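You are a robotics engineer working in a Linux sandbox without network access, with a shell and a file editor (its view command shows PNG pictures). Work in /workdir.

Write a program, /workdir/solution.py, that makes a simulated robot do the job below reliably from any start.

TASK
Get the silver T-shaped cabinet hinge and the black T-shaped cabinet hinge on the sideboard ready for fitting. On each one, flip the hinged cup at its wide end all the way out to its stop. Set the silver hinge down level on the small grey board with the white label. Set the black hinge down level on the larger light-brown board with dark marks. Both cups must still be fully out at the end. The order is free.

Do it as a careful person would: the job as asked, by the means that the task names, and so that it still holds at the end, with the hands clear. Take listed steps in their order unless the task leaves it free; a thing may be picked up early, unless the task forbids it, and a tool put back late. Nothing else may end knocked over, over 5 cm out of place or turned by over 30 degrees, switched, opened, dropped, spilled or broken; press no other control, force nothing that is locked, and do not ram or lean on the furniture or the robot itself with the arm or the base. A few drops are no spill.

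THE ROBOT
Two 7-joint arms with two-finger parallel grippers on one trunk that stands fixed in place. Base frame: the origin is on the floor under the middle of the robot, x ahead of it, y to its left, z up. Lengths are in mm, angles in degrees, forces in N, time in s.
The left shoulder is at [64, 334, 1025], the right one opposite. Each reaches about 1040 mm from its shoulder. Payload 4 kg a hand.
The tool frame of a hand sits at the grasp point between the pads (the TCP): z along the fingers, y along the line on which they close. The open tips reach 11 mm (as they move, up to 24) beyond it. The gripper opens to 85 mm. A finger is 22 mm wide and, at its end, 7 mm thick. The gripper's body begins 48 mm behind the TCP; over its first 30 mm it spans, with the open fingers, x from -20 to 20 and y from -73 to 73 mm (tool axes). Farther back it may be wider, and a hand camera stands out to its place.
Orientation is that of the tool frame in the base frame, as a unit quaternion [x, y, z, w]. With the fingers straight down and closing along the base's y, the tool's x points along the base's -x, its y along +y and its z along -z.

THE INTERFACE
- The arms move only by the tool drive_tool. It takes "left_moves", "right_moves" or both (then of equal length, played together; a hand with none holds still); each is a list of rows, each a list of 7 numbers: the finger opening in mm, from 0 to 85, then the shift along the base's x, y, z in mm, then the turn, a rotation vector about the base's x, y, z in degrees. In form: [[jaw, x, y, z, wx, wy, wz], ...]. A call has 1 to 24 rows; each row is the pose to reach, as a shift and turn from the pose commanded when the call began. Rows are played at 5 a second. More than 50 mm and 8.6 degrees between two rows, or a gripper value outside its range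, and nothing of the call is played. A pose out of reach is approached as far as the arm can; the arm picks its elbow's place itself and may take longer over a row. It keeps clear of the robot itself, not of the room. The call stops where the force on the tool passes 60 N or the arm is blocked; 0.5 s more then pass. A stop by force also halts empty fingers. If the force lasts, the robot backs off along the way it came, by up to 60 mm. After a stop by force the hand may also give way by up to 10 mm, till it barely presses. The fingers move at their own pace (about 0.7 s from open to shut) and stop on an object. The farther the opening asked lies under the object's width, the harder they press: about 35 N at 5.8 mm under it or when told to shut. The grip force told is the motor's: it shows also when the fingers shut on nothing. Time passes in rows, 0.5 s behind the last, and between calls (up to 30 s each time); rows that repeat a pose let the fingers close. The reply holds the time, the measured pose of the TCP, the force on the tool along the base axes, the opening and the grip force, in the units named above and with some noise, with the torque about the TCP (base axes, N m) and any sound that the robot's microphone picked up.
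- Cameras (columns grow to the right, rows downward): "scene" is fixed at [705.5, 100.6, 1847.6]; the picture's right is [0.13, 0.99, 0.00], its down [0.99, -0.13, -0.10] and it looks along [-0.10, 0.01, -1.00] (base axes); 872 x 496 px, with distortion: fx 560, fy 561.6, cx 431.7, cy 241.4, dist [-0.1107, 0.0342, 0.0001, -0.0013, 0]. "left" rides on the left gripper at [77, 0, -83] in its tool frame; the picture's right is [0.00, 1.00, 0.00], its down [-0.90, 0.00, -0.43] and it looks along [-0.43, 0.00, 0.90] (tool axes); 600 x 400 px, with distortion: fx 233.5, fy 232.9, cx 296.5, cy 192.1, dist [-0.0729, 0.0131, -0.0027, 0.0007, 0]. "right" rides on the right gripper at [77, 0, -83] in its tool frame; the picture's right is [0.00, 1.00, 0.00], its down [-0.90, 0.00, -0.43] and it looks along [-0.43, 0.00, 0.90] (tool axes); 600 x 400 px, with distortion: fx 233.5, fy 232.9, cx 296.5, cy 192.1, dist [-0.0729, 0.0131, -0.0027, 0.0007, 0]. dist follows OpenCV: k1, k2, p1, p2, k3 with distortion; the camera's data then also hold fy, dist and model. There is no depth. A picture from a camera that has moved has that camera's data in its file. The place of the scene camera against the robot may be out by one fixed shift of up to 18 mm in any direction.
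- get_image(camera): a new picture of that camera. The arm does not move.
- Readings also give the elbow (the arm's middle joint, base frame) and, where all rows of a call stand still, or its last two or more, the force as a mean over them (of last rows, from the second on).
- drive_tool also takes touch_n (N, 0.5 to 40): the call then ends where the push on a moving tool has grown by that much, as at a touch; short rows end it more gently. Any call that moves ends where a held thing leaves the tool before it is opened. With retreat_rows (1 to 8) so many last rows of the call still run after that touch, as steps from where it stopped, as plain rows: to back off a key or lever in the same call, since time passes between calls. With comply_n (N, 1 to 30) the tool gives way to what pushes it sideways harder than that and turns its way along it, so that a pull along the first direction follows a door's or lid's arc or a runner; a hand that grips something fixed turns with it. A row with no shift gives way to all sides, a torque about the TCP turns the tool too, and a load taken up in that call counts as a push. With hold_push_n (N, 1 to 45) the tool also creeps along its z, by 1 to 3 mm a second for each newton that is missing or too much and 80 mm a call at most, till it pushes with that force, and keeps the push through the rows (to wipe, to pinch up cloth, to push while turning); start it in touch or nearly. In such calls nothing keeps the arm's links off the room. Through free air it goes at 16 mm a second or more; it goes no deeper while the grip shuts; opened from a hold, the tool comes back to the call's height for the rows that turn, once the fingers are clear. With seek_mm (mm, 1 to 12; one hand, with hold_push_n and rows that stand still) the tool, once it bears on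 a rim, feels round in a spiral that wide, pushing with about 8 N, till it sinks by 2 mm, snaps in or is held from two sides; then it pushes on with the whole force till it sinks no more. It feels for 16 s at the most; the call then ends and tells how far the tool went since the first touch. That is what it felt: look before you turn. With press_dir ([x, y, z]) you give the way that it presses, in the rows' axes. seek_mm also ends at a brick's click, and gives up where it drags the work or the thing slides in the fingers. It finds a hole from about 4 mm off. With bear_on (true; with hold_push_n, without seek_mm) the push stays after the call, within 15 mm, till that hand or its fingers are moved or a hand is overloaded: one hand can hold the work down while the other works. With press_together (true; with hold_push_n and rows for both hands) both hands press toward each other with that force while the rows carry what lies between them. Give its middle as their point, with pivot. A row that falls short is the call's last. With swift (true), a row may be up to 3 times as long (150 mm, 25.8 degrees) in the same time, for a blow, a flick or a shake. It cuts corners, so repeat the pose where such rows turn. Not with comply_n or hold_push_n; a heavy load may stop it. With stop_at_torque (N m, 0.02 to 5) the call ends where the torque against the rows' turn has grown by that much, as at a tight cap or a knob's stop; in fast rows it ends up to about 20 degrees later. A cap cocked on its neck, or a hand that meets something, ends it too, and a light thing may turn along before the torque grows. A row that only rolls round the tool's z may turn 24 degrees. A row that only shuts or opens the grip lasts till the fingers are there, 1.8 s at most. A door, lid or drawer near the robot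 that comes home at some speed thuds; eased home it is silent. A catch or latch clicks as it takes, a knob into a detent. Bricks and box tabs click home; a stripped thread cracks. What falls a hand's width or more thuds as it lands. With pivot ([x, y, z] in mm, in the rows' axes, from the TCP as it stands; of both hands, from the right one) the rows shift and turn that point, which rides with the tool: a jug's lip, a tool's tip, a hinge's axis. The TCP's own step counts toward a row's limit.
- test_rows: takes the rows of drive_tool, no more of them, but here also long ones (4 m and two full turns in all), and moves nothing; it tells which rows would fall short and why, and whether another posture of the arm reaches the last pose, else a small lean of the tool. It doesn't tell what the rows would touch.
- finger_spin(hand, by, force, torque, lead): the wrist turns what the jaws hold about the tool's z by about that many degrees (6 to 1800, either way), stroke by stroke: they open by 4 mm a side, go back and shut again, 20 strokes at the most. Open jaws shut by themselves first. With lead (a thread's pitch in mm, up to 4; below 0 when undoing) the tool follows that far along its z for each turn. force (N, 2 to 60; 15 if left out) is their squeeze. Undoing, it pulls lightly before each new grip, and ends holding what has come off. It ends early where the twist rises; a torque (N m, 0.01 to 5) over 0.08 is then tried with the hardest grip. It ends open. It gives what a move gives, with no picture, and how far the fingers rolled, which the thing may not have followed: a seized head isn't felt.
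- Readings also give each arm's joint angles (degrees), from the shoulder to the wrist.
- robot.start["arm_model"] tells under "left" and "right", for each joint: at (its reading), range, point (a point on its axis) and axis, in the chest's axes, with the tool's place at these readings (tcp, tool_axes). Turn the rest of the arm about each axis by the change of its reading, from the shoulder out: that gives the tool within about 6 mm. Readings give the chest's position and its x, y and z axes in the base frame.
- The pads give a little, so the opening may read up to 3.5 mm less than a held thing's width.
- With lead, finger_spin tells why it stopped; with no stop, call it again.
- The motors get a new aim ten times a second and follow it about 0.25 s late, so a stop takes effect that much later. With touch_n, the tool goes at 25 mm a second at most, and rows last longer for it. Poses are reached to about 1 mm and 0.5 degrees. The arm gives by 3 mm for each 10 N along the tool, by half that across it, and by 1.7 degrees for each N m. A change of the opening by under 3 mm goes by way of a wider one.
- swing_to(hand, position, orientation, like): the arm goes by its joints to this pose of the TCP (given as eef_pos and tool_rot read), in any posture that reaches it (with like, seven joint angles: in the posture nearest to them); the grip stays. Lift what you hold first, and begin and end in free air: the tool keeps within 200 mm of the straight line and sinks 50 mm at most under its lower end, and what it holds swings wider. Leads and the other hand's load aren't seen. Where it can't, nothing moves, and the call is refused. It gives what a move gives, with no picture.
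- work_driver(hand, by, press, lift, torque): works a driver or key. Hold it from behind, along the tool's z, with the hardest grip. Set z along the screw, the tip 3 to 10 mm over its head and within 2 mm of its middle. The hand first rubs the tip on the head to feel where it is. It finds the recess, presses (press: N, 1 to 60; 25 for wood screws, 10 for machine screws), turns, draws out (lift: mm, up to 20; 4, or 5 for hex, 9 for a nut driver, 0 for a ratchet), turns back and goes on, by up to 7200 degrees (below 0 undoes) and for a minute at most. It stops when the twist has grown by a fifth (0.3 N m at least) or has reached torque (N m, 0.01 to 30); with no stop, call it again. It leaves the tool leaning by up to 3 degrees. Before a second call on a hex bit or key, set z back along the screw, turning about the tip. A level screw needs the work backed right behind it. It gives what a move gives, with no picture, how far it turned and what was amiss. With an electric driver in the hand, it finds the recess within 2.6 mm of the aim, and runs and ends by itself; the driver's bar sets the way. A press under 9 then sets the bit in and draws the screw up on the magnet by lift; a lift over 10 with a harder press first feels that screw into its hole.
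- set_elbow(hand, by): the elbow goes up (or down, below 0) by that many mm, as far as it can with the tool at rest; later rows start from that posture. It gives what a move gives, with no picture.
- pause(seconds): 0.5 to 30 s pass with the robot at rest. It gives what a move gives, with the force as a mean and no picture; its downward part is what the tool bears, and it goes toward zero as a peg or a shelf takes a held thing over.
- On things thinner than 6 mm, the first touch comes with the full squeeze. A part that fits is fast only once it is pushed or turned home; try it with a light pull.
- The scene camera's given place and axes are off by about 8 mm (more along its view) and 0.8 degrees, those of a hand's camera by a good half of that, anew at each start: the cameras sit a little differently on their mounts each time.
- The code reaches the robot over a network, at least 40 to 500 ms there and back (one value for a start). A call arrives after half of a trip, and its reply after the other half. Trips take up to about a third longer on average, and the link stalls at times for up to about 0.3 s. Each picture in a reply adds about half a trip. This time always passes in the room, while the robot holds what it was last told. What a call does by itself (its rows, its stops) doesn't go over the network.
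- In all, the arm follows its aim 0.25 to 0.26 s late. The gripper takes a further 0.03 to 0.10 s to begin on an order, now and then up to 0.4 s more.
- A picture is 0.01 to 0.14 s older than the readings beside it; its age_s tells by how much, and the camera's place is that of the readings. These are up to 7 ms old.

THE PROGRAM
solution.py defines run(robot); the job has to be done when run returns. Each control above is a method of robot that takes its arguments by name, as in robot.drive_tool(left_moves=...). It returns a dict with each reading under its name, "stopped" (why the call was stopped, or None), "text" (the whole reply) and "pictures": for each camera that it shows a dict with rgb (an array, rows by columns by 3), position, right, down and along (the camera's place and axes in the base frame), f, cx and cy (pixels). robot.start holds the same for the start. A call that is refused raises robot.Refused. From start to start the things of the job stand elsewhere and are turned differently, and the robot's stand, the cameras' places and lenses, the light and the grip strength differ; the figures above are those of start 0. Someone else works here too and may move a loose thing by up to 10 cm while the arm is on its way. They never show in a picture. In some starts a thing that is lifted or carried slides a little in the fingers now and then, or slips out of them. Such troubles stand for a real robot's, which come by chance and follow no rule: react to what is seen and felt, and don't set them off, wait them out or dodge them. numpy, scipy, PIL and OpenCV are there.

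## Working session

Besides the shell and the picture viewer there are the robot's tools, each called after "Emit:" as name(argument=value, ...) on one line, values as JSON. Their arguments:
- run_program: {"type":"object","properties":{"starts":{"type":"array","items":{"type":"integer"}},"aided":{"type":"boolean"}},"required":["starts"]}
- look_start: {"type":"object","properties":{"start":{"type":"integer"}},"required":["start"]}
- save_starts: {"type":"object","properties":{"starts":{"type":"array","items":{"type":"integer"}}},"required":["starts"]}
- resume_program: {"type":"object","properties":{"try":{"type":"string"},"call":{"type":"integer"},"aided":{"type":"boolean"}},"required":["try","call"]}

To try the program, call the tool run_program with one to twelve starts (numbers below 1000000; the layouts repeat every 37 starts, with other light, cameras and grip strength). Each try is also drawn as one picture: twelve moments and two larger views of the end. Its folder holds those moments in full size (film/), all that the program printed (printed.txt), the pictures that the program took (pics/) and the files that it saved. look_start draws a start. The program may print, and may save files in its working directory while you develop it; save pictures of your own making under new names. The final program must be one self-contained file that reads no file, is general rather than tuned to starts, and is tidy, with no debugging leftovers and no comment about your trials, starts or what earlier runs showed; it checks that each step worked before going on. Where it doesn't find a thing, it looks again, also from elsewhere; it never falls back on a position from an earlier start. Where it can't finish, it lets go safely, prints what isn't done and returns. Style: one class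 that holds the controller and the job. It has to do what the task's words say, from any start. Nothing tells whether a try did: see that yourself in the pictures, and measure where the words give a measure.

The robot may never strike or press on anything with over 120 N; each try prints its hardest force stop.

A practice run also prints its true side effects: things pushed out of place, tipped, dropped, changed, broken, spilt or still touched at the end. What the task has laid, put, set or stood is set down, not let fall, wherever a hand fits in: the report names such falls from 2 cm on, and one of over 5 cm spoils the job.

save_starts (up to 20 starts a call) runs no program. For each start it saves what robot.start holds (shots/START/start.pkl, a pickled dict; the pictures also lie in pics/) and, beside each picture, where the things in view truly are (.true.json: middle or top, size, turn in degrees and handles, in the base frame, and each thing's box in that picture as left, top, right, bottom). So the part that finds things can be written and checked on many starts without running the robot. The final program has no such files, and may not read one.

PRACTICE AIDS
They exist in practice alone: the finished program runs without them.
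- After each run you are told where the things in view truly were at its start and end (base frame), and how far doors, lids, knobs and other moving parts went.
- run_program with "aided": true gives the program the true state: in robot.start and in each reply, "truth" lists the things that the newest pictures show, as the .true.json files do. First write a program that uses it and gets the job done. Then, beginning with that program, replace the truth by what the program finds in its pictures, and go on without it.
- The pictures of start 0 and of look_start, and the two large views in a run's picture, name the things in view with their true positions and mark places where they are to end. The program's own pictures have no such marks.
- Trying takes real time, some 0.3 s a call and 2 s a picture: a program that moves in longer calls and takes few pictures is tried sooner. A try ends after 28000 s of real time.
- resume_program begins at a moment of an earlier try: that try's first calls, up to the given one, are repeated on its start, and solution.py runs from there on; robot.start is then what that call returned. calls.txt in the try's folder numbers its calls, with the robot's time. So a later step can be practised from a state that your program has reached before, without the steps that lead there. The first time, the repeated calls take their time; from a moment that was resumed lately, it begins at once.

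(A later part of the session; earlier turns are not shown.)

```bash
cd /workdir; sed -n 420,860p main.py
```

```text
    def rows(self, hand, poses):
        here, rows, last = self.tool(hand), [], np.zeros(3)
        for pose in poses:
            turn = turn_between(here, pose)
            if np.linalg.norm(turn - last) > 180:
                turn *= 1 - 360 / np.linalg.norm(turn)
            rows.append([float(v) for v in (self.jaws[hand], *(pose - here)[:3, 3], *turn)])
            last = turn
        return rows

    def drive(self, hand, *poses, pace=40.0, twist=7.0, **options):
        """Move through the poses. True if the hand got to the last one with no stop."""
        steps, last = [], self.tool(hand)
        for pose in poses:
            shift, turn = (pose - last)[:3, 3], turn_between(last, pose)
            count = int(max(np.linalg.norm(shift) / pace, np.linalg.norm(turn) / twist)) + 1
            for share in np.arange(1, count + 1) / count:
                steps.append(frame(*(last[:3, 3] + share * shift)))
                steps[-1][:3, :3] = turned(share * turn) @ last[:3, :3]
            last = pose
        for index in range(0, len(steps), 22):
            chunk = steps[index:index + 22]
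            rows = {hand + "_moves": self.rows(hand, chunk)}
            self.reading = self.robot.drive_tool(**rows, **options)
            if self.reading["stopped"] or not self.is_at(hand, chunk[-1]):
                return False
        return True

    def is_at(self, hand, pose):
        here = self.tool(hand)
        return (np.linalg.norm((pose - here)[:3, 3]) < 5
                and np.linalg.norm(turn_between(here, pose)) < 3)

    def set_jaw(self, hand, opening):
        self.jaws[hand] = opening
        rows = [[float(opening)] + [0.0] * 6] * 3
        self.reading = self.robot.drive_tool(**{hand + "_moves": rows})

    def grips(self, hand, width):
        return abs(self.gap(hand) - width) < 4 and self.reading[hand + "_grasp_force"] > 5

    def rise(self, hand):
        """Bring an empty hand up and inward, to where it can swing freely."""
        for inward in (0.8, 2.0, 0.0):
            here = self.tool(hand)
            missing = self.top + FAR - here[2, 3]
            if missing < 10:
                return
            back = (self.chains[hand].shoulder - here[:3, 3])[:2]
            self.drive(hand, frame(*back * inward * missing / np.linalg.norm(back), missing) @ here)
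        if self.tool(hand)[2, 3] < self.top + FAR - 30:
            raise RuntimeError(f"the {hand} hand cannot rise")

    def swing(self, hand, pose, joints):
        self.rise(hand)
        if self.gap(hand) < WIDE - 2:
            self.set_jaw(hand, WIDE)
        try:
            self.reading = self.robot.swing_to(
                hand=hand, position=pose[:3, 3].tolist(), like=joints.tolist(),
                orientation=Rotation.from_matrix(pose[:3, :3]).as_quat().tolist())
        except self.robot.Refused:
            return False
        return self.is_at(hand, pose)

    def park(self, hand):
        """Put a hand out to its own side, clear of the other arm and of the scene camera's view."""
        if hand in self.parked:
            return
        x, y, _ = self.chains[hand].shoulder
        for bearing in SIDES[hand] * np.array([80.0, 60.0, 40.0]):
            pose = frame(x, y, self.top + 280, bearing) @ frame(330, roll=180)
            if self.swing(hand, pose, self.postures(hand, pose[None], 0)[0]):
                self.parked.add(hand)
                return
        raise RuntimeError(f"the {hand} hand cannot be moved aside")

    def take_up(self, plan):
        """Bring the plan's hand to the first pose of its path, the other hand out of the way."""
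        for hand in SIDES:
            if hand != plan.hand:
                self.park(hand)
        self.parked.discard(plan.hand)
        if self.swing(plan.hand, plan.path[0], plan.joints):
            rows = {plan.hand + "_moves": self.rows(plan.hand, plan.path[1:])}
            if "fall short" not in self.robot.test_rows(**rows)["text"]:
                return True
        self.failures.add((plan.hand, plan.key))
        return False

    # Vision

    def picture(self, camera):
        """A new picture with its camera's data; its colours are lightness, warmth and green."""
        if camera in SIDES:
            self.reading = self.robot.pause(seconds=0.5)
        return self.read_view(camera, self.robot.get_image(camera=camera)["pictures"][camera])

    def read_view(self, camera, shot):
        rgb = blurred(shot["rgb"], 0.6)
        mix = np.array([[1 / 3, 1 / 3, 1 / 3], [1, 0, -1], [-0.5, 1, -0.5]], np.float32)
        view = SimpleNamespace(
            eye=np.array(shot["position"]) + self.scene_shift, gripper=[], dist=shot["dist"],
            axes=np.array([shot["right"], shot["down"], shot["along"]]),
            focal=np.array([shot["f"], shot["fy"]]), centre=np.array([shot["cx"], shot["cy"]]),
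            tint=np.log(rgb + 6) @ mix.T)
        if camera in SIDES:
            tool = self.tool(camera)
            view.eye, view.axes = CAMERA_MOUNT, view.axes @ tool[:3, :3]
            if camera not in self.mounts and self.gap(camera) > WIDE - 2:
                self.calibrate(camera, view)
            view = self.remounted(view, self.mounts.get(camera, np.zeros(6)))
            view.eye, view.axes = moved(tool, view.eye)[0], view.axes @ tool[:3, :3].T
            view.gripper = [moved(tool, part) for part in gripper_solids(self.gap(camera))]
        view.tint = view.tint - self.table_tint(view)
        return view

    @staticmethod
    def remounted(view, change):
        return SimpleNamespace(**{**vars(view), "eye": view.eye + change[:3],
                                  "axes": view.axes @ turned(change[3:]).T})

    def calibrate(self, hand, view):
        """Find how a hand camera really sits, from the dark outline of its open gripper."""
        edges = np.vstack([GRIPPER_EDGES, GRIPPER_EDGES[:, ::-1] * (1, -1, 1)])
        share = np.linspace(0, 1, 6)[:, None, None]
        points = (edges[:, 0] * (1 - share) + edges[:, 1] * share).reshape(-1, 3)
        along = np.tile(edges[:, 0] - edges[:, 1], (len(share), 1))
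        normals = outward(pixels(view, points + along / 100) - pixels(view, points))
        light = np.exp(view.tint[..., 0])
        light = np.minimum(light / np.percentile(light, 60), 1)
        shifts = box(*[np.arange(-12, 12.1, 1.2)] * 3)
        places = pixels(view, points - shifts[:, None])
        contrast = sample(light, places + 2.5 * normals) - sample(light, places - 2.5 * normals)
        change = np.append(shifts[contrast.mean(1).argmax()], np.zeros(3))
        spread = np.array([6, 6, 6, 0.4, 0.4, 0.4])
        for reach in (4, 2):
            offsets = np.arange(-reach, reach + 0.01, 0.1)
            places = pixels(self.remounted(view, change), points)
            lines = places[:, None] + offsets[:, None] * normals[:, None]
            rise = (sample(light, lines + 0.8 * normals[:, None])
                    - sample(light, lines - 0.8 * normals[:, None]))
            offset, strength = best_steps(rise, offsets)
            found, weight = places + offset[:, None] * normals, strength > 0.12

            def misfit(change):
                miss = ((pixels(self.remounted(view, change), points) - found) * normals).sum(1)
                return np.append(miss * weight, 0.7 * change / spread)

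            change = least_squares(misfit, change, loss="soft_l1", f_scale=0.4).x
        if np.mean(weight & (np.abs(misfit(change)[:-6]) < 0.8)) > 0.7:
            self.mounts[hand] = change

    def map_points(self, stride=1):
        cells = np.moveaxis(np.indices(MAP_SHAPE), 0, -1)[::stride, ::stride]
        points = np.dstack([MAP_CORNER + MAP_CELL * cells, np.full(cells.shape[:2], self.top)])
        return points + self.scene_shift

    def table_tint(self, view):
        """The sideboard's colour in this picture: the commonest one of light, even places."""
        points = self.map_points(4)
        wanted = in_sight(view, points)
        if self.bare is not None and (wanted & self.bare[::4, ::4]).sum() > 50:
            wanted &= self.bare[::4, ::4]
        tints = sample(view.tint, pixels(view, points))
        grain = cv2.morphologyEx(tints[..., 0], cv2.MORPH_GRADIENT, np.ones((5, 5), np.uint8))
        tints, weight = tints[wanted], (np.exp(2 * tints[..., 0]) / (grain + 0.05) ** 2)[wanted]
        counts, bins = np.histogram(tints[:, 1], np.arange(-1, 1.5, 0.01), weights=weight)
        commonest = bins[np.convolve(counts, np.hanning(9), "same").argmax()]
        return np.median(tints[np.abs(tints[:, 1] - commonest) < 0.06], axis=0)

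    def likeness(self, name, view):
        """From 0 to 1, how well each pixel's colour against the sideboard's suits a thing."""
        light, warmth = view.tint[..., 0], view.tint[..., 1]
        if name == "brown board":
            return ramp(warmth, 0.06, 0.26)
        if name == "black hinge":
            return ramp(light + warmth, -0.45, -1.15)
        like = ramp(warmth, -0.02, -0.19) * ramp(light, -1.2, -0.8)
        if name == "silver hinge" and "grey board" in self.things:
            corners = solids_of("grey board", self.things["grey board"])[0]
            if in_sight(view, corners).any():
                face = np.zeros(light.shape, np.uint8)
                cv2.fillConvexPoly(face, cv2.convexHull(np.int32(pixels(view, corners))), 1)
                face = cv2.dilate(face, np.ones((7, 7), np.uint8)) > 0
                blue = np.percentile(warmth[face], 20)
                if blue < -0.2:  # on the bluish board, silver is the warmer colour
                    like[face] *= ramp(warmth - blue, 0.03, 0.1)[face]
        return like

    def covers(self, name):
        """The solids of the hinges that may hide a thing or be taken for it."""
        hinges = self.things.keys() & BOARD_OF.keys() - {name}
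        return [solid for hinge in hinges for solid in solids_of(hinge, self.things[hinge])]

    def search(self, name, view, guess, radius, yaws):
        """The state within a radius of the guess whose outline suits the picture best."""
        size = max(BOARD_SIZE.get(name, (100,)))
        cell = max(size / 60, 1.2 * np.linalg.norm(view.eye - guess[:3]) / view.focal[0])
        level = guess[2] + (BOARD_SIZE[name][2] if name in BOARD_SIZE else 12)
        half = int(0.7 * size / cell)
        span = half + (np.ones(2) * radius / cell).astype(int)
        grid = np.moveaxis(np.indices(2 * span + 1), 0, -1) - span
        points = np.dstack([guess[:2] + cell * grid, np.full(grid.shape[:2], level)])
        places = pixels(view, points)
        seen = in_sight(view, points, self.covers(name)).astype(np.uint8)
        seen = cv2.erode(seen, np.ones((5, 5), np.uint8))
        steps = np.gradient(blurred(-3.5 * sample(self.likeness(name, view), places), 1.3))
        slope = np.gradient(sample(view.tint, places)[..., 0])
        slope = (slope[0] + 1j * slope[1]) ** 2
        slope = slope / (np.abs(slope) + 0.06 ** 2)
        grain = blurred(np.dstack([slope.real, slope.imag]), 1.0)
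        evidence = np.dstack([*steps, grain]) * seen[..., None]
        best = (-np.inf, guess)
        outside = 0.3 * self.off_top[self.cells(points[half:-half, half:-half])]
        for yaw in yaws:
            state = np.array([*guess[:3], yaw, *guess[4:]])
            solids = solids_of(name, state)
            weights, directions = outline(view, solids, 1.5 * cell)
            ends = np.stack([weights, weights + directions / 100]) @ np.vstack(solids) - view.eye
            flat = view.eye[:2] + ends[..., :2] * (level - view.eye[2]) / ends[..., 2:]
            normals = -outward(flat[1] - flat[0])
            doubled = 0.6 * (normals @ (1, 1j)) ** 2
            cells = np.clip(np.rint((flat[0] - guess[:2]) / cell).astype(int) + half, 0, 2 * half)
            stencil = np.zeros((2 * half + 1, 2 * half + 1, 4), np.float32)
            np.add.at(stencil, tuple(cells.T), np.c_[normals, doubled.real, doubled.imag])
            scores = cv2.matchTemplate(evidence, stencil, cv2.TM_CCORR) / len(cells) - outside
            peak = np.unravel_index(scores.argmax(), scores.shape)
            state[:2] += cell * (np.array(peak) + half - span)
            best = max(best, (scores[peak], state), key=first)
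        return best

    def fit(self, name, view, state, spread):
        """Pull a thing's outline onto the picture's edges.

        spread tells how far each entry of the state may be out. Returns the state, the share of
        the visible outline that lies on edges, and the share of the outline that is visible.
        """
        prior, free, spread = state.copy(), np.flatnonzero(spread), np.array(spread)
        layers = np.dstack([view.tint, self.likeness(name, view)])
        pull = 0.4 if name == "silver hinge" else 1.0  # polished parts mirror what is round them
        for reach in (5, 3, 2):
            solids = solids_of(name, state)
            corners = np.vstack(solids)
            weights, directions = outline(view, solids, 3.0)
            visible = in_sight(view, weights @ corners, self.covers(name))
            if visible.sum() < 20:
                return state, 0.0, visible.mean()
            weights, directions = weights[visible], directions[visible]
            places = pixels(view, weights @ corners)
            normals = outward(pixels(view, (weights + directions / 100) @ corners) - places)
            offsets = np.arange(-reach, reach + 0.01, 0.25)
            lines = places[:, None] + offsets[:, None] * normals[:, None]
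            across, along = normals[:, None], outward(normals)[:, None]
            steps = np.mean([sample(layers, lines - across + shift * along)
                             - sample(layers, lines + across + shift * along)
                             for shift in (-2, 0, 2)], axis=0)
            shade = np.hypot(steps[..., 0], 1.5 * steps[..., 1])
            offset, strength = best_steps(pull * steps[..., 3] + np.tanh(shade / 0.4), offsets)
            found, trust = places + offset[:, None] * normals, np.clip(strength / 0.5, 0, 1)

            def misfit(values):
                state = prior.copy()
                state[free] = values
                miss = pixels(view, weights @ np.vstack(solids_of(name, state))) - found
                drift = (state - prior)[free] / spread[free]
                return np.append((miss * normals).sum(1) * trust, drift)

            result = least_squares(misfit, state[free], loss="cauchy", f_scale=0.3 * reach,
                                   xtol=1e-5)
            state = prior.copy()
            state[free] = result.x
        on_edge = (np.abs(result.fun[:len(trust)]) < 1.3 * trust) & (strength > 0.2)
        return state, on_edge.mean(), visible.mean()

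    def match(self, name, view, state):
        """How surely a thing is close to this state, and the state that fits it best there."""
        if name in BOARD_SIZE:
            state = self.fit(name, view, state, (9, 9, 0, 9, 0, 0, 0))[0]
            _, on_edge, visible = self.fit(name, view, state, (20, 20, 20, 9, 0, 0, 0))
        else:
            spread = [9, 9, 0, 9, 0, 0, 15]
            for _ in range(2):
                state, on_edge, visible = self.fit(name, view, self.settled(state), spread)
                if not 15 < state[6] < CUP_STOP:  # the cup is at one of its ends
                    state[6], spread[6] = CUP_STOP * (state[6] > 15), 0
            bar = moved(frame(*state[:6]), box(np.linspace(-15, 40, 12), (-3, 3), (11,)))
            light = np.median(sample(view.tint, pixels(view, bar[None]))[..., 0])
            if light < -0.75 if name == "silver hinge" else light > -0.45:
                return 0.0, state
        state[3] = wrapped(state[3])
        return on_edge * (visible > 0.35), state

    def candidates(self, name, view, guess, radius, side):
        """The likeliest states of a thing near the guess: upright (0) or on a side (1, -1)."""
        nudges = np.array([-4, 0, 4])
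        if name in BOARD_SIZE:
            rough = self.search(name, view, guess, radius, range(0, 180, 9))[1]
            score, state = self.search(name, view, rough, 15, rough[3] + nudges)
            return [state] if score > 0.2 else []
        areas, found = [(*guess[:2], self.top, radius)], []
        for board in self.things.keys() & BOARD_SIZE:
            reach = BOARD_SIZE[board][0] / 2
            if (np.abs(self.things[board] - guess)[:2] < reach + radius).all():
                areas.append((*self.things[board][:2], self.surface(board), reach))
        for *place, reach in areas:
            start = np.array([*place, 0, 0, 90 * side, guess[6]]) + abs(side) * PROPPED
            rough = self.search(name, view, start, reach, range(0, 360, 9))[1]
            for cup in (0, 35, 70, CUP_STOP):
                state = self.settled(np.append(rough[:6], cup))
                found.append(self.search(name, view, state, 15, state[3] + nudges))
        found.sort(key=first, reverse=True)
        return [np.append(place, state[3:]) for score, state in found[:3] if score > 0.2
                for place in moved(frame(*state[:6]), box((0, -7, 7), (0,), (0,)))]

    def locate(self, name, view, guess, radius):
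        """The state of a thing within a radius of the guess; None if the picture lacks it."""
        sureness, best = self.match(name, view, guess)
        sureness += 0.1  # things mostly are where they were left
        for side in (0, 1, -1) if guess[6] > 30 else (0,):
            if sureness < (0.88 if side else 0.95):
                matches = [self.match(name, view, state)
                           for state in self.candidates(name, view, guess, radius, side)]
                sureness, best = max([(sureness, best), *matches], key=first)
        return best if sureness > 0.72 else None

    def track(self, view, focus):
        """Measure the things in focus, and any other that is no longer where it was."""
        for name in THINGS:
            state = self.things[name]
            if name not in focus:
                if np.linalg.norm(view.eye - state[:3]) > 380:
                    continue
                _, on_edge, visible = self.fit(name, view, state, (5, 5, 0, 5, 0, 0, 0))
                if visible < 0.7 or on_edge > 0.5:
                    continue
            found = self.locate(name, view, state, 130)
            if found is None:
                self.unsure.add(name)
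            else:
                self.things[name] = found
                self.unsure.discard(name)
        return not self.unsure.intersection(focus)

    # The sideboard

    def map_sideboard(self, view):
        """Map the bare top, the other things on it, and how far inside its edges places lie."""
        points = self.map_points()
        tint = blurred(sample(view.tint, pixels(view, points)), 1.5)
        light, warmth, green = np.moveaxis(tint, -1, 0)
        wood = (light > -0.75) & (warmth > -0.11) & (warmth < 0.2) & (np.abs(green) < 0.05)
        wood = np.uint8(wood & in_sight(view, points))
        wide, narrow = (cv2.morphologyEx(wood, cv2.MORPH_OPEN, self.disc(r)) for r in (24, 4))
        if not wide.any():
            raise RuntimeError("the sideboard is not in view")
        labels = cv2.connectedComponents(narrow)[1] * wide
        self.bare = labels == 1 + np.bincount(labels.ravel())[1:].argmax()
        top = np.zeros(MAP_SHAPE, np.uint8)
        self.stamp(top, points[self.bare], 1)
        self.inland = self.room(top == 0) - self.room(top > 0)
        self.off_top = (self.inland < -45) & in_sight(view, points)
        self.clutter = cv2.erode(top, self.disc(8)) & (1 - wood)

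    @staticmethod
    def disc(radius):
        size = 2 * int(round(radius / MAP_CELL)) + 1
        return cv2.getStructuringElement(cv2.MORPH_ELLIPSE, (size, size))

    def cells(self, points):
        index = np.rint(((points - self.scene_shift)[..., :2] - MAP_CORNER) / MAP_CELL).astype(int)
        return tuple(np.moveaxis(np.clip(index, 0, np.array(MAP_SHAPE) - 1), -1, 0))

    def stamp(self, image, points, value):
        cv2.fillConvexPoly(image, cv2.convexHull(np.int32(np.c_[self.cells(points)[::-1]])), value)

    def heights(self, margin, without=None):
        """How high things stand over the top, each widened by a margin."""
        heights = np.float32(self.clutter) * CLUTTER_HEIGHT
        solids = [solid for name, state in self.things.items() if name != without
                  for solid in solids_of(name, state)]
        for solid in sorted(solids, key=lambda solid: solid[:, 2].max()):
            self.stamp(heights, solid, solid[:, 2].max() - self.top)
        return cv2.dilate(heights, self.disc(margin))

    def is_clear(self, heights, poses, skin):
        points = moved(np.asarray(poses), skin)
        points = points[points[..., 2] < self.top + 70]
        return (points[:, 2] - self.top > heights[self.cells(points)] + 1.5).all()

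    @staticmethod
    def room(blocked):
        """The distance from each cell to the nearest blocked one."""
        return MAP_CELL * cv2.distanceTransform(np.uint8(~blocked), cv2.DIST_L2, 5)

    def surface(self, board):
        return self.top + BOARD_SIZE[board][2]

    def margin_on(self, board, points):
        """How far points lie inside a board's outline."""
        local = moved(np.linalg.inv(frame(*self.things[board][:4])), points)
        return (np.array(BOARD_SIZE[board][:2]) / 2 - np.abs(local[..., :2])).min(-1)

    def settled(self, state):
        """A hinge's state at rest: with its weight as low as the top and the boards allow."""
        points, floor = supports(state[6]), self.top
        for board in self.things.keys() & BOARD_SIZE:
            over = self.margin_on(board, moved(frame(*state[:6]), points)) > 2.5
            floor = np.where(over, self.surface(board), floor)
        attitude, lift = frame(roll=90 * round(state[5] / 90)), 0.0
        weight = (*moved(attitude, CENTRE_OF_MASS)[0, :2], 1)
        for _ in range(2):
            x, y, z = moved(attitude, points).T
            *slopes, lift = linprog(weight, -np.c_[x, y, np.ones(len(x))], z - floor,
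                                    bounds=[(-0.5, 0.5), (-0.5, 0.5), (None, None)]).x
            pitch, roll = np.degrees(np.arctan(slopes)) * (-1, 1)
            attitude = frame(pitch=pitch, roll=roll) @ attitude
        _, pitch, roll = Rotation.from_matrix(attitude[:3, :3]).as_euler("ZYX", degrees=True)
        return np.array([*state[:2], lift, state[3], pitch, roll, state[6]])

    # Planning

    def choose(self, options, fits=lambda option: True):
        """The cheapest option that fits and whose path an arm can follow, with arm and posture."""
        if not options:
            return None
        paths, ranked = np.array([option.path for option in options]), []
        for hand, swivel in product(SIDES, (0, 35)):
            stretch = self.stretch(hand, paths).max(1)
            near = np.flatnonzero(stretch < 0.975)
            if len(near):
                joints = self.postures(hand, paths[near, 0], swivel)
                costs = (self.strain(hand, joints, paths[near]) + 8 * (hand in self.parked)
                         + 200 * np.maximum(stretch[near] - 0.9, 0)
                         + np.abs(joints - self.reading[hand + "_joint angles"]).sum(1) / 60
                         + np.maximum(-SIDES[hand] * paths[near, :, 1, 3].T, 0).max(0) / 15)
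                ranked += [(cost + options[i].cost, i, hand, posture)
                           for cost, i, posture in zip(costs, near, joints) if np.isfinite(cost)]
        for _, i, hand, joints in sorted(ranked, key=first):
            if (hand, options[i].key) not in self.failures and fits(options[i]):
                return SimpleNamespace(**vars(options[i]), hand=hand, joints=joints)
```

```bash
cd /workdir; sed -n 860,1281p main.py
```

```text
                return SimpleNamespace(**vars(options[i]), hand=hand, joints=joints)
        return None

    @staticmethod
    def option(path, cost, **details):
        """A way to do a step. The fourth pose of its path is where the work begins."""
        path = np.array(path)
        key = tuple(np.rint(np.append(path[3, :3, 3] / 8, path[3, :3, 0] * 6)))
        return SimpleNamespace(path=path, cost=cost, key=key, **details)

    def plan_look(self, point):
        """A look at a point from as nearly above as an arm can manage."""
        options = []
        for chain, lean, yaw in product(self.chains.values(), (0, 20, 40, 55), range(0, 360, 30)):
            leaning = frame(yaw=heading(point - chain.shoulder), pitch=-lean)
            pose = frame(*point) @ look_from(leaning @ frame(yaw=yaw, roll=180), FAR)
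            sight = moved(pose, CAMERA_MOUNT)[0] - point
            slant = np.degrees(np.arccos(sight[2] / np.linalg.norm(sight)))
            if slant < 50:
                options.append(self.option([pose] * 4, slant / 2))
        return self.choose(options)

    def plan_flip(self, hinge, state):
        """Strokes that flip a cup where the hinge lies, if it lies well and leaves room."""
        base = frame(*state[:6])
        ends = moved(base, BAR_ENDS)
        if state[2] > self.top + 1:
            rest = max(self.margin_on(board, ends).min() for board in BOARD_SIZE)
        else:
            rest = self.inland[self.cells(ends)].min() - 15
        if rest < 0 or np.abs(state[4:6]).max() > 1:
            return None
        heights, skin, options = self.heights(6, hinge), hand_skin(FLANGE_GAP), []
        heights[heights > state[2] - self.top + 3] += 5
        for tilt, facing in product((-40, -30, -20, -10, 0, 10), (1, -1)):
            strokes = base @ flange_strokes(state[6], tilt, facing)
            path = way_in(base, astride(tilt + 20, facing), strokes[0, 0])
            path += [*strokes[0, ::8], *strokes[-1, ::8], frame(z=RETREAT) @ strokes[-1, -1]]
            camera_dip = max(facing * tilt, facing * (tilt + 38))
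            if camera_dip < 29 and self.is_clear(heights, strokes, skin):
                options.append(self.option([*path, path[1]], abs(tilt + 20) / 3, step=self.flip,
                                           tilt=tilt, facing=facing))
        return self.choose(options)

    def plan_tip(self, hinge, state):
        """A push on the top of the flange that tips a hinge from its side onto its underside."""
        base = frame(*(state - PROPPED)[:4])
        heights, options = self.heights(6, hinge), []
        for tilt, facing in LEANS:
            tips = frame(-22, np.sign(state[5]) * np.array([-26, 22]), 44)
            push = base @ tips @ astride(tilt, facing) @ frame(z=-tip_reach(TIPPING_GAP))
            path = way_in(base, astride(tilt, facing), push[0])
            if self.is_clear(heights, push, hand_skin(TIPPING_GAP)):
                options.append(self.option([*path, *push, path[1]], abs(tilt) / 4, step=self.tip))
        return self.choose(options)

    def route(self, heights, start, goal):
        """Hinge poses from start to goal: low, round what is tall, and away from the edges."""
        share = np.linspace(0, 1, 7)[:, None]
        across = np.cross((0, 0, 1), goal[:3] - start[:3])
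        ways = (start[:4] + share * (goal - start)[:4] + np.array([0, -1, 1, -2, 2])[:, None, None]
                * share * (1 - share) * np.append(0.7 * across, 0))
        cells = self.cells(ways[..., :3])
        ways[..., 2] = heights[cells]
        cost = (heights[cells] + 2 * np.maximum(60 - self.inland[cells], 0)).sum(1)
        way = ways[np.argmin(cost + (0, 25, 25, 70, 70))]
        way[:, 2] = self.top + np.maximum(way[:, 2] + CARRY_CLEARANCE, CARRY_HEIGHT)
        return frame(*way.T)

    def grips_on(self, hinge, state):
        """For each lean of the hand, the best hold on a hinge that leaves its neighbours alone."""
        base, around, grips = frame(*state[:6]), self.heights(3, hinge), []
        cup = np.vstack(solids_of(hinge, np.append(np.zeros(6), state[6]))[2:])
        for holds, (tilt, facing) in product((holds_astride, holds_from_side), LEANS):
            for grip, width, gap, cost in holds(state[6], tilt, facing):
                skin = moved(grip, hand_skin(gap))
                in_cup = ((skin > cup.min(0) - 4) & (skin < cup.max(0) + 4)).all(1).any()
                if (min(self.stretch(hand, base @ grip) for hand in SIDES) < 1 and not in_cup
                        and self.is_clear(around, base, skin)):
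                    cost += abs(tilt) / 4 + max(facing * tilt, 0) / 3
                    grips.append(SimpleNamespace(grip=grip, width=width, gap=gap, cost=cost))
                    break
        return grips

    def plan_carry(self, hinge, state, goals):
        """A hold on a hinge and a way to one of the goals, each a place, a yaw and a cost."""
        base, apart, below = frame(*state[:6]), self.heights(6, hinge), self.heights(80, hinge)
        grips, options = self.grips_on(hinge, state), []
        for *place, yaw, goal_cost in goals if grips else ():
            short = wrapped(yaw - state[3])
            for turn in [short] + [short - 360 * np.sign(short)] * int(abs(short) > 120):
                goal = np.array([*place, state[3] + turn, 0, 0, state[6]])
                route, end = self.route(below, state, goal), frame(*goal[:4])
                for way in grips:
                    pose = base @ way.grip
                    path = [*way_in(base, way.grip, pose), pose, *route @ way.grip,
                            end @ way.grip, *way_in(end, way.grip, end @ way.grip)[:0:-1]]
                    cost = way.cost + goal_cost + abs(turn) / 30
                    options.append(self.option(path, cost, step=self.carry, way=way, goal=goal,
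                                               turn=turn))
        return self.choose(options, lambda option: self.is_clear(
            apart, option.path[4:], hand_skin(option.way.gap)))

    def board_goals(self, hinge):
        """Ways for a hinge to lie on its board: best in the middle and along it."""
        board = BOARD_OF[hinge]
        state, (length, width, _) = self.things[board], BOARD_SIZE[board]
        inward = -state[:2] / np.linalg.norm(state[:2]) * max(width / 2 - 42, 0)
        across = 14 if length < 120 else 0
        return [(*state[:2] + share * inward, self.surface(board), state[3] + turn,
                 across * abs(np.sin(np.radians(turn))) + 40 * share)
                for turn in range(0, 360, 20) for share in (0, 1)[:1 + inward.any()]]

    def plan_detour(self, hinge):
        """A carry to a free spot from which the next step of the job can be done."""
        state, board = self.things[hinge], self.things[BOARD_OF[hinge]]
        spots = self.map_points(10).reshape(-1, 3)
        room = self.room((self.inland < 0) | (self.heights(0, hinge) > 0))[self.cells(spots)]
        shoulders = np.array([chain.shoulder for chain in self.chains.values()])
        spans = np.linalg.norm(spots[:, None] - shoulders, axis=2)
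        taker, giver = (np.linalg.norm(shoulders - thing[:3], axis=1).argmin()
                        for thing in (board, state))
        costs = (np.linalg.norm(spots - state[:3], axis=1) / 4 + 4 * np.maximum(110 - room, 0)
                 + np.abs(spans.min(1) - EASY_REACH)
                 + np.maximum(spans[:, [taker, giver]] - EASY_REACH - 90, 0).sum(1))
        costs[room < 60] = np.inf
        tried = self.used_spots[-3:]
        for aside in (0, 0, 60, -60, 0, 90, -90, 0):
            for spot in tried:
                costs[np.linalg.norm(spots - spot, axis=1) < 70] = np.inf
            if np.isinf(costs.min()):
                break
            spot = spots[costs.argmin()]
            tried.append(spot)
            goals = [(*spot, heading(shoulders[taker] - spot) + aside + turn, abs(turn) / 3)
                     for turn in range(-180, 180, 30)]
            plan = self.plan_carry(hinge, state, goals)
            if plan and self.plan_next(hinge, plan.goal):
                self.used_spots.append(spot)
                return plan
        return None

    def plan_next(self, hinge, state):
        """The next step for a hinge in this state, if it can be done right there."""
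        real, self.things[hinge] = self.things[hinge], state
        if abs(state[5]) > 60:
            plan = self.plan_tip(hinge, state)
        elif self.is_out(hinge):
            plan = self.plan_carry(hinge, state, self.board_goals(hinge))
        else:
            plan = self.plan_flip(hinge, state)
        self.things[hinge] = real
        return plan

    # Looking

    def looks_at(self, point, count):
        """Hand camera pictures of a place, each from elsewhere than those before it."""
        for _ in range(count + 3):
            plan = self.plan_look(point) if count else None
            if plan is None:
                return
            if self.take_up(plan):
                view = self.picture(plan.hand)
                if plan.hand in self.mounts:
                    count -= 1
                    yield view
                self.failures.add((plan.hand, plan.key))

    def wide_views(self):
        """Pictures that cover the sideboard, each with the middle and radius of its part."""
        for hand in SIDES:
            self.park(hand)
        view = self.picture("scene")
        if self.bare is None:
            self.map_sideboard(view)
        top = self.map_points()[self.inland > 0]
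        yield view, (top.min(0) + top.max(0)) / 2, np.ptp(top, axis=0)[:2] / 2 + 30
        places = self.map_points(110)[self.inland[::110, ::110] > -60]
        for place in sorted(places, key=np.linalg.norm):
            for view in self.looks_at(place, 1):
                yield view, place, 200

    def overview(self, names):
        """Find things anywhere on the sideboard: by the scene camera, or else by the hands'."""
        missing = list(names)
        for view, middle, radius in self.wide_views():
            for name in missing[:]:
                cup = self.things[name][6] if name in self.things else 0
                found = self.locate(name, view, np.array([*middle, 0, 0, 0, cup]), radius)
                if found is not None:
                    self.things[name] = found
                    missing.remove(name)
            if not missing:
                return
        raise RuntimeError(f"the {missing[0]} cannot be found")

    def inspect(self, name):
        """Measure a thing from close by, searching the sideboard if it is gone; gives the view."""
        for lost in (False, True):
            if lost:
                self.overview([name])
            for view in self.looks_at(self.things[name][:3], 2):
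                if self.track(view, [name]):
                    return view
        raise RuntimeError(f"the {name} cannot be made out")

    def survey(self):
        """Find the things, measure the height of the top and align the map with the hands."""
        self.overview(THINGS)
        known = np.zeros(MAP_SHAPE, np.uint8)
        for name, state in self.things.items():
            self.stamp(known, np.vstack(solids_of(name, state)), 1)
        self.clutter[cv2.dilate(known, self.disc(16)) > 0] = 0
        self.clutter = cv2.morphologyEx(self.clutter, cv2.MORPH_OPEN, self.disc(4))
        rough, levels = dict(self.things), []
        for name in THINGS:
            view = self.inspect(name)
            if name in BOARD_SIZE:
                board, _, _ = self.fit(name, view, self.things[name], (30, 30, 30, 9, 0, 0, 0))
                self.things[name] = board
                levels.append(board[2])
                self.top = np.mean(levels)
                for state in self.things.values():
                    state[2] = self.top
        self.scene_shift[:2] = np.median([self.things[n] - rough[n] for n in THINGS], axis=0)[:2]

    def look_closely(self, hand, *names):
        """Measure things from where the hand is. True if each is about where it was thought."""
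        before = dict(self.things)
        view = self.picture(hand)
        if hand not in self.mounts:
            self.unsure.update(names)
            return False
        self.track(view, names)
        changes = np.array([self.things[name] - before[name] for name in THINGS])
        return (not self.unsure.intersection(names) and np.abs(changes[:, :3]).max() < 12
                and np.abs(wrapped(2 * changes[:, 3])).max() < 24)

    # The job

    def is_out(self, hinge):
        """Whether a cup was pressed to its stop and, once on its board, is seen to be there."""
        fallen_back = self.is_placed(hinge) and self.things[hinge][6] < CUP_STOP - 10
        return hinge in self.at_stop and not fallen_back

    def is_placed(self, hinge):
        state, board = self.things[hinge], BOARD_OF[hinge]
        off_middle = np.linalg.norm((state - self.things[board])[:2])
        return bool(off_middle < 0.24 * BOARD_SIZE[board][1] and np.abs(state[4:6]).max() < 1
                    and abs(state[2] - self.surface(board)) < 3)

    def approach(self, hinge, plan):
        """Bring a hand close over a hinge. True if the plan still holds after a look from there."""
        if not self.take_up(plan):
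            return False
        if self.drive(plan.hand, plan.path[1]):
            unmoved = self.look_closely(plan.hand, hinge)
            if hinge not in self.unsure:
                return unmoved
        self.failures.add((plan.hand, plan.key))
        return False

    def grasp(self, plan, pose, width):
        """Feel the way down to a pose and close the fingers. True if they hold that width."""
        self.drive(plan.hand, pose, pace=5, touch_n=5)
        if self.is_at(plan.hand, pose):
            self.set_jaw(plan.hand, 0)
            if self.grips(plan.hand, width):
                return True
        self.failures.add((plan.hand, plan.key))
        return False

    def withdraw(self, hand, opening, look, *names):
        """Let go, back off upward and look at what has been done."""
        self.set_jaw(hand, opening)
        self.drive(hand, frame(z=RETREAT) @ self.tool(hand), pace=20)
        self.jaws[hand] = WIDE
        self.drive(hand, look)
        self.look_closely(hand, *names)

    def flip(self, hinge, plan):
        """Turn a cup out stroke by stroke; in the last one the pads slip as it meets its stop."""
        if not self.approach(hinge, plan):
            return
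        self.jolted.discard(hinge)
        hand, state = plan.hand, self.things[hinge]
        base = frame(*state[:6])
        strokes = base @ flange_strokes(state[6], plan.tilt, plan.facing)
        self.jaws[hand] = FLANGE_GAP
        self.drive(hand, frame(z=HOVER) @ strokes[0, 0])
        for number, stroke in enumerate(strokes):
            if number:
                self.set_jaw(hand, FLANGE_GAP)
            if not self.grasp(plan, stroke[0], FLANGE_WIDTH):
                break
            if not (self.drive(hand, *stroke[1:]) and self.grips(hand, FLANGE_WIDTH)):
                self.failures.add((hand, plan.key))
                break
            state[6] += (CUP_STOP - state[6]) / (len(strokes) - number)
        else:
            self.at_stop.add(hinge)
        self.withdraw(hand, FLANGE_GAP, plan.path[-1], hinge)
        if self.things[hinge][6] < CUP_STOP - 10:
            self.at_stop.discard(hinge)

    def tip(self, hinge, plan):
        """Tip a hinge that lies on its side back onto its underside."""
        planned = self.things[hinge]
        if not self.approach(hinge, plan):
            return
        change = frame(*self.things[hinge][:4]) @ np.linalg.inv(frame(*planned[:4]))
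        hover, start, end, look = change @ plan.path[2:]
        self.jaws[plan.hand] = TIPPING_GAP
        if self.drive(plan.hand, hover) and self.drive(plan.hand, start, end, pace=4, touch_n=5):
            self.things[hinge] = self.settled(self.things[hinge] * (1, 1, 1, 1, 0, 0, 1))
        self.failures.add((plan.hand, plan.key))
        self.withdraw(plan.hand, TIPPING_GAP, look, hinge)

    def bring(self, hinge, plan, goal):
        """Carry the held hinge to over a goal. True if it got there."""
        start = self.things[hinge]
        route = self.route(self.heights(80, hinge), start, goal)
        arrived = self.drive(plan.hand, *route @ plan.way.grip, pace=25, twist=6)
        pose = self.tool(plan.hand) @ np.linalg.inv(plan.way.grip)
        midway = (start[3] + goal[3]) / 2
        yaw = midway + wrapped(heading(pose[:3, 0]) - midway)
        self.things[hinge] = np.array([*pose[:3, 3], yaw, 0, 0, start[6]])
        return arrived and self.grips(plan.hand, plan.way.width)

    def carry(self, hinge, plan):
        """Pick a hinge up and set it down at the plan's goal, following its board if that moved."""
        hand, way, board, goal = plan.hand, plan.way, BOARD_OF[hinge], plan.goal.copy()
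        spot = self.things[board]
        if not self.approach(hinge, plan):
            return
        start = self.things[hinge]
        goal[3] = start[3] + plan.turn + wrapped(goal[3] - start[3] - plan.turn)
        grip = frame(*start[:6]) @ way.grip
        self.jaws[hand] = way.gap
        self.drive(hand, frame(z=HOVER) @ grip)
        delivered = False
        if self.grasp(plan, grip, way.width):
            arrived = self.bring(hinge, plan, goal)
            if arrived and goal[2] > self.top:
                found = self.locate(board, self.picture(hand), spot, 130)
                if found is not None and np.linalg.norm(found[:2] - spot[:2]) > 3:
                    self.things[board] = found
                    goal[:2] += found[:2] - spot[:2]
                    arrived = self.bring(hinge, plan, goal)
            if not arrived and self.grips(hand, way.width):
                self.failures.add((hand, plan.key))
                self.bring(hinge, plan, start)
            self.things[hinge] = self.settled(self.things[hinge])
            delivered = self.grips(hand, way.width)
            if delivered:
                self.set_down(hand, frame(*self.things[hinge][:6]) @ way.grip)
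            else:
                self.drive(hand, frame(z=25) @ self.tool(hand))
        if not delivered or way.width != BAR_WIDTH:
            self.jolted.add(hinge)
        look = frame(*self.things[hinge][:4]) @ look_from(way.grip, NEAR)
        self.withdraw(hand, way.gap, look, hinge, *[board] * self.is_placed(hinge))

    def set_down(self, hand, pose):
        """Lower a held hinge to the pose, and on until it bears on what is under it."""
        if self.drive(hand, frame(z=9) @ pose, pace=4, touch_n=8):
            self.drive(hand, frame(z=-25) @ pose, pace=1.2, touch_n=7)

    def prepare(self, hinge):
        """Work on a hinge step by step until it is done or no step is left."""
        for _ in range(14):
            for name in (hinge, BOARD_OF[hinge]):
                if name in self.unsure:
                    self.inspect(name)
            if self.is_out(hinge) and self.is_placed(hinge):
                plan = hinge in self.jolted and self.plan_flip(hinge, self.things[hinge])
            else:
                plan = self.plan_next(hinge, self.things[hinge]) or self.plan_detour(hinge)
            if not plan:
                return
            plan.step(hinge, plan)

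    def undone(self):
        return [hinge for hinge in BOARD_OF if hinge in self.unsure or hinge not in self.things
                or not (self.is_out(hinge) and self.is_placed(hinge))]

    def let_go(self, hand):
        """Set down whatever a hand still holds, and lift the hand off it."""
        if self.jaws[hand] == 0:
            self.drive(hand, frame(z=-80) @ self.tool(hand), pace=3, touch_n=8)
            self.set_jaw(hand, min(self.gap(hand) + 14, WIDE))
            self.drive(hand, frame(z=HOVER) @ self.tool(hand))

    def attempt(self, step, *details):
        """Take a step. If it cannot be finished, say why, let go and give False."""
        try:
            step(*details)
        except Exception as trouble:
            print(f"Trouble: {trouble}")
            for hand in SIDES:
                self.let_go(hand)
            return False
        return True

    def run(self):
        for _ in range(3 if self.attempt(self.survey) else 0):
            for hinge in self.undone():
                self.attempt(self.prepare, hinge)
            for hinge in BOARD_OF:
                self.attempt(self.inspect, hinge)
            if not self.undone():
                break
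            self.failures.clear()
        for hand in SIDES:
            self.attempt(self.park, hand)
        for hinge in self.undone():
            print(f"Not done: the {hinge} is not seen on the {BOARD_OF[hinge]} with its cup out.")


def run(robot):
    HingeJob(robot).run()
```

```bash
cd /workdir; ls runs/0*/shot01.pkl | wc -l; J=/tmp/bash_jobs.1000/902c29c44668; for i in $(seq 1 55); do [ -f $J/rc ] && break; sleep 10; done; cat $J/rc; cut -c1-100 $J/stdout | tail -n 70; sed -n 30,200p dev/dbg.py
```

```text
39
0
once: ['__init__']
008_start0/ 1.00 11 1.00 10 1.00 10 0.99 13 009_start1/ 1.00 16 1.00 14 0.99 17 0.99 18 
009_start2/ 1.00 16 1.00 11 0.99 18 0.99 15 009_start3/ 1.00 16 1.00 12 1.00  9 1.00 13 
009_start4/ 1.00 12 1.00 13 0.99 12 0.97 11 010_start10 1.00 12 1.00  7 1.00 13 0.98 14 
010_start11 1.00  7 1.00  7 0.94 18 0.98 14 010_start12 1.00 14 1.00 14 1.00 15 0.72 583 
010_start5/ 1.00 19 1.00 21 1.00 18 0.98 20 010_start6/ 1.00 17 1.00 19 0.98 18 0.99 19 
010_start7/ 1.00  6 1.00 11 0.99  4 1.00  5 010_start8/ 1.00 11 1.00 12 0.97 14 0.97 10 
010_start9/ 1.00  4 1.00  4 1.00  4 0.99  3 011_start13 1.00 27 1.00 28 0.99 26 0.99 26 
011_start14 1.00 26 1.00 23 1.00 24 0.98 28 011_start15 1.00  4 1.00  1 0.95  4 0.98  4 
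011_start16 1.00 19 1.00 15 0.99 17 0.99 18 011_start17 1.00  5 1.00  9 0.99 10 0.98  4 
011_start18 1.00  9 1.00 14 1.00 17 0.98 13 012_start13 1.00 27 1.00 28 0.99 26 0.99 26 
012_start14 1.00 26 1.00 23 1.00 24 0.98 28 012_start15 1.00  4 1.00  1 0.95  4 0.98  4 
012_start16 1.00 19 1.00 15 0.99 17 0.99 18 012_start19 1.00 10 1.00 11 0.94 13 0.99  7 
012_start38 1.00 15 1.00 13 0.99 16 0.97 16 012_start39 1.00  4 1.00  9 0.99  9 0.99  6 
012_start40 1.00 18 1.00 19 0.97 18 1.00 21 013_start41 1.00 13 1.00 18 1.00 12 0.99 15 
013_start42 1.00  7 1.00  3 0.99  9 0.98  5 013_start43 1.00 25 1.00 21 1.00 24 0.98 21 
013_start44 1.00 20 1.00 13 1.00 19 0.99 19 013_start45 1.00  8 1.00 10 0.99 10 0.98  9 
013_start46 1.00 11 1.00 10 0.99  7 0.95 11 013_start47 1.00 15 1.00 14 0.96 17 0.98 14 
013_start55 1.00 25 1.00 27 0.99 22 0.97 26 014_start40 1.00 18 1.00 19 0.99 17 1.00 21 
014_start47 1.00 15 1.00 14 0.96 17 0.98 14 014_start50 1.00  9 1.00  9 0.97 11 0.99 10 
014_start54 1.00 21 1.00 20 0.99 23 0.99 22 

LOG = open('log.txt', 'w', buffering=1)
_print = print


def say(*a):
    _print(*a, file=LOG)


def print(*a):
    _print(*a); say(*a)


class Spy:
    def __init__(self, robot):
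        self._r = robot; self.start = robot.start; self.Refused = robot.Refused; self.last_shot = None; self.n = 0

    def __getattr__(self, name):
        f = getattr(self._r, name)
        def call(**kw):
            self.n += 1
            try:
                o = f(**kw)
            except self._r.Refused as e:
                say(f'   !! #{self.n} {name} refused: {str(e)[:200]}'); raise
            if name == 'get_image': self.last_shot = o
            elif name == 'test_rows':
                if 'fall short' in o['text']: say(f'   !! #{self.n} test_rows:', o['text'][:300].replace('\n', ' '))
            else:
                extra = [l for l in o['text'].split('\n') if l and not l.startswith(('left_', 'right_', 'chest', 't:'))]
                odd = [l for l in extra if any(w in l for w in ('reach', 'sound', 'thud', 'left the', 'slip', 'blocked'))]
                if (o['stopped'] and 'as much as was asked' not in o['stopped']) or odd:
                    say(f'   !! #{self.n} {name} t={o["t"]}', str(o['stopped'])[:70], [l[:80] for l in odd if not l.startswith('stopped')])
            return o
        return call


class Dev(HingeJob):
    shots = 0
    truth = {}

    def log(self, *a):
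        say(f'[{self.reading["t"]:6.1f} #{self.robot.n}]', *a)

    def picture(self, camera):
        view = super().picture(camera)
        o = self.robot.last_shot; shot = dict(o['pictures'][camera])
        self.truth = true_states(o.get('truth') or [], self.things)
        shot['rgb'] = cv2.imencode('.png', shot['rgb'])[1]
        self.shots += 1
        pickle.dump(dict(camera=camera, shot=shot, truth=self.truth, things={k: v.copy() for k, v in self.things.items()}, top=self.top,
                         mounts=dict(self.mounts), shift=self.scene_shift.copy(), call=self.robot.n,
                         reading={k: v for k, v in self.reading.items() if k not in ('pictures', 'truth')}), open(f'shot{self.shots:02d}.pkl', 'wb'))
        return view

    def fit(self, *a):
        r = super().fit(*a); self.quality = r[1:]; return r

    def match(self, name, view, state):
        r = super().match(name, view, state); self.cands.append((r[0], self.quality[1])); return r

    def locate(self, name, view, *a, **k):
        self.cands = []
        r = super().locate(name, view, *a, **k); bad = False
        e = ''
        if name in self.truth:
            t = self.truth[name]
            bad = r is None
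            if r is not None:
                d = r - t; d[3] = wrapped(d[3]) if name in BOARD_OF else wrapped(2 * d[3]) / 2
                loc = turned([0, 0, -t[3]]) @ d[:3]
                e += f' err {loc} {d[3]:.1f} cup {d[6]:.0f}'; bad = np.abs(loc).max() > (6 if view.gripper else 35) or abs(d[3]) > 15
            if t[4] > 1 and not bad: e += f' TILT {t[4]}'
            if bad: e += f' ???? true {t}'
        self.log(f'  shot{self.shots} {name}: {r if r is None else r[[0, 1, 2, 3, 6]] if np.abs(r[4:6]).max() < 1 else r}', '%.2f v%.1f' % self.cands[0], 'wide %.2f v%.1f' % max(self.cands[1:]) if len(self.cands) > 1 else '', e)
        if bad and CRUTCH and not np.isnan(t[6]): r = self.settled(t) if name in BOARD_OF else t + (0, 0, self.top - 920, 0, 0, 0, 0)
        return r

    def survey(self):
        super().survey(); self.first = dict(self.things); self.log('top %.1f' % self.top, 'shift', self.scene_shift, self.mounts)

    def flip(self, hinge, plan):
        self.log('FLIP', hinge, plan.hand, plan.tilt, plan.facing, plan.joints); self.axis = frame(*self.things[hinge][:6])
        self.flipping = True; super().flip(hinge, plan); self.flipping = False

    flipping = False

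    def carry(self, hinge, plan):
        w = plan.way; self.carried.add(hinge)
        self.log('CARRY', hinge, plan.hand, 'to', plan.goal[:4], 'tilt %.0f w %.0f gap %.0f cost %.0f turn %.0f' % (
            np.degrees(np.arccos(-w.grip[2, 2])), w.width, w.gap, w.cost, plan.turn), plan.joints)
        super().carry(hinge, plan)

    def tip(self, hinge, plan):
        self.log('TIP', hinge, plan.hand, plan.cost, plan.joints); super().tip(hinge, plan)

    carried = set()

    def let_go(self, hand):
        say(traceback.format_exc()); super().let_go(hand)

    def grips_on(self, hinge, state):
        g = super().grips_on(hinge, state)
        if not SIDE: return g
        s = [w for w in g if w.width in (WING_WIDTH, CUP_DEPTH)]
        for w in s: w.cost = RNG.uniform(0, 60)
        return s or g

    def plan_flip(self, hinge, state):
        if SIDE and hinge not in self.carried and np.allclose(state[:2], self.first.get(hinge, state)[:2], atol=5): return None
        return super().plan_flip(hinge, state)

    drops = {}

    def bring(self, hinge, plan, goal):
        start = self.things[hinge]
        if self.drops.get(hinge, 0) < DROPS and goal[2] > self.top and np.linalg.norm((start - goal)[:2]) > 30:
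            self.drops[hinge] = self.drops.get(hinge, 0) + 1
            want = RNG.uniform(-45, 12); board = BOARD_OF[hinge]
            if self.margin_on(board, start[:3])[0] < want - 5:
                for share in np.arange(0, 1, 0.01):
                    mid = start + share * (goal - start)
                    if self.margin_on(board, mid[:3])[0] > want: break
                if super().bring(hinge, plan, mid):
                    self.set_jaw(plan.hand, plan.way.width + 9); self.set_jaw(plan.hand, 0)
                    self.log('    DROP at margin %.0f' % want, self.things[hinge][:4], self.gap(plan.hand))
                return False
        return super().bring(hinge, plan, goal)

    def grasp(self, plan, pose, width):
        r = super().grasp(plan, pose, width)
        if not r or width < 30: self.log('    grasp', r, self.gap(plan.hand), self.reading[plan.hand + '_grasp_force'], 'off', (self.tool(plan.hand) - pose)[:3, 3], str(self.reading['stopped'])[:17])
        return r

    def set_down(self, hand, pose):
        r = super().set_down(hand, pose)
        self.log('    set down: off', (self.tool(hand) - pose)[:3, 3], self.reading[hand + '_contact_force'], self.gap(hand), str(self.reading['stopped'])[:17])
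        return r

    def swing(self, hand, pose, joints):
        t = self.reading['t']; r = super().swing(hand, pose, joints)
        d = np.abs(np.array(self.reading[hand + '_joint angles']) - joints).max()
        if not r or d > 25: self.log('    swing', hand, r, pose[:3, 3], 'joints off %.0f' % d, '%.1fs' % (self.reading['t'] - t))
        return r


def run(robot):
    t0 = time.time(); job = Dev(Spy(robot))
    try:
        job.run()
    except Exception:
        print(traceback.format_exc())
    job.log('END real %.0f cpu %.0f' % (time.time() - t0, time.process_time()))
```

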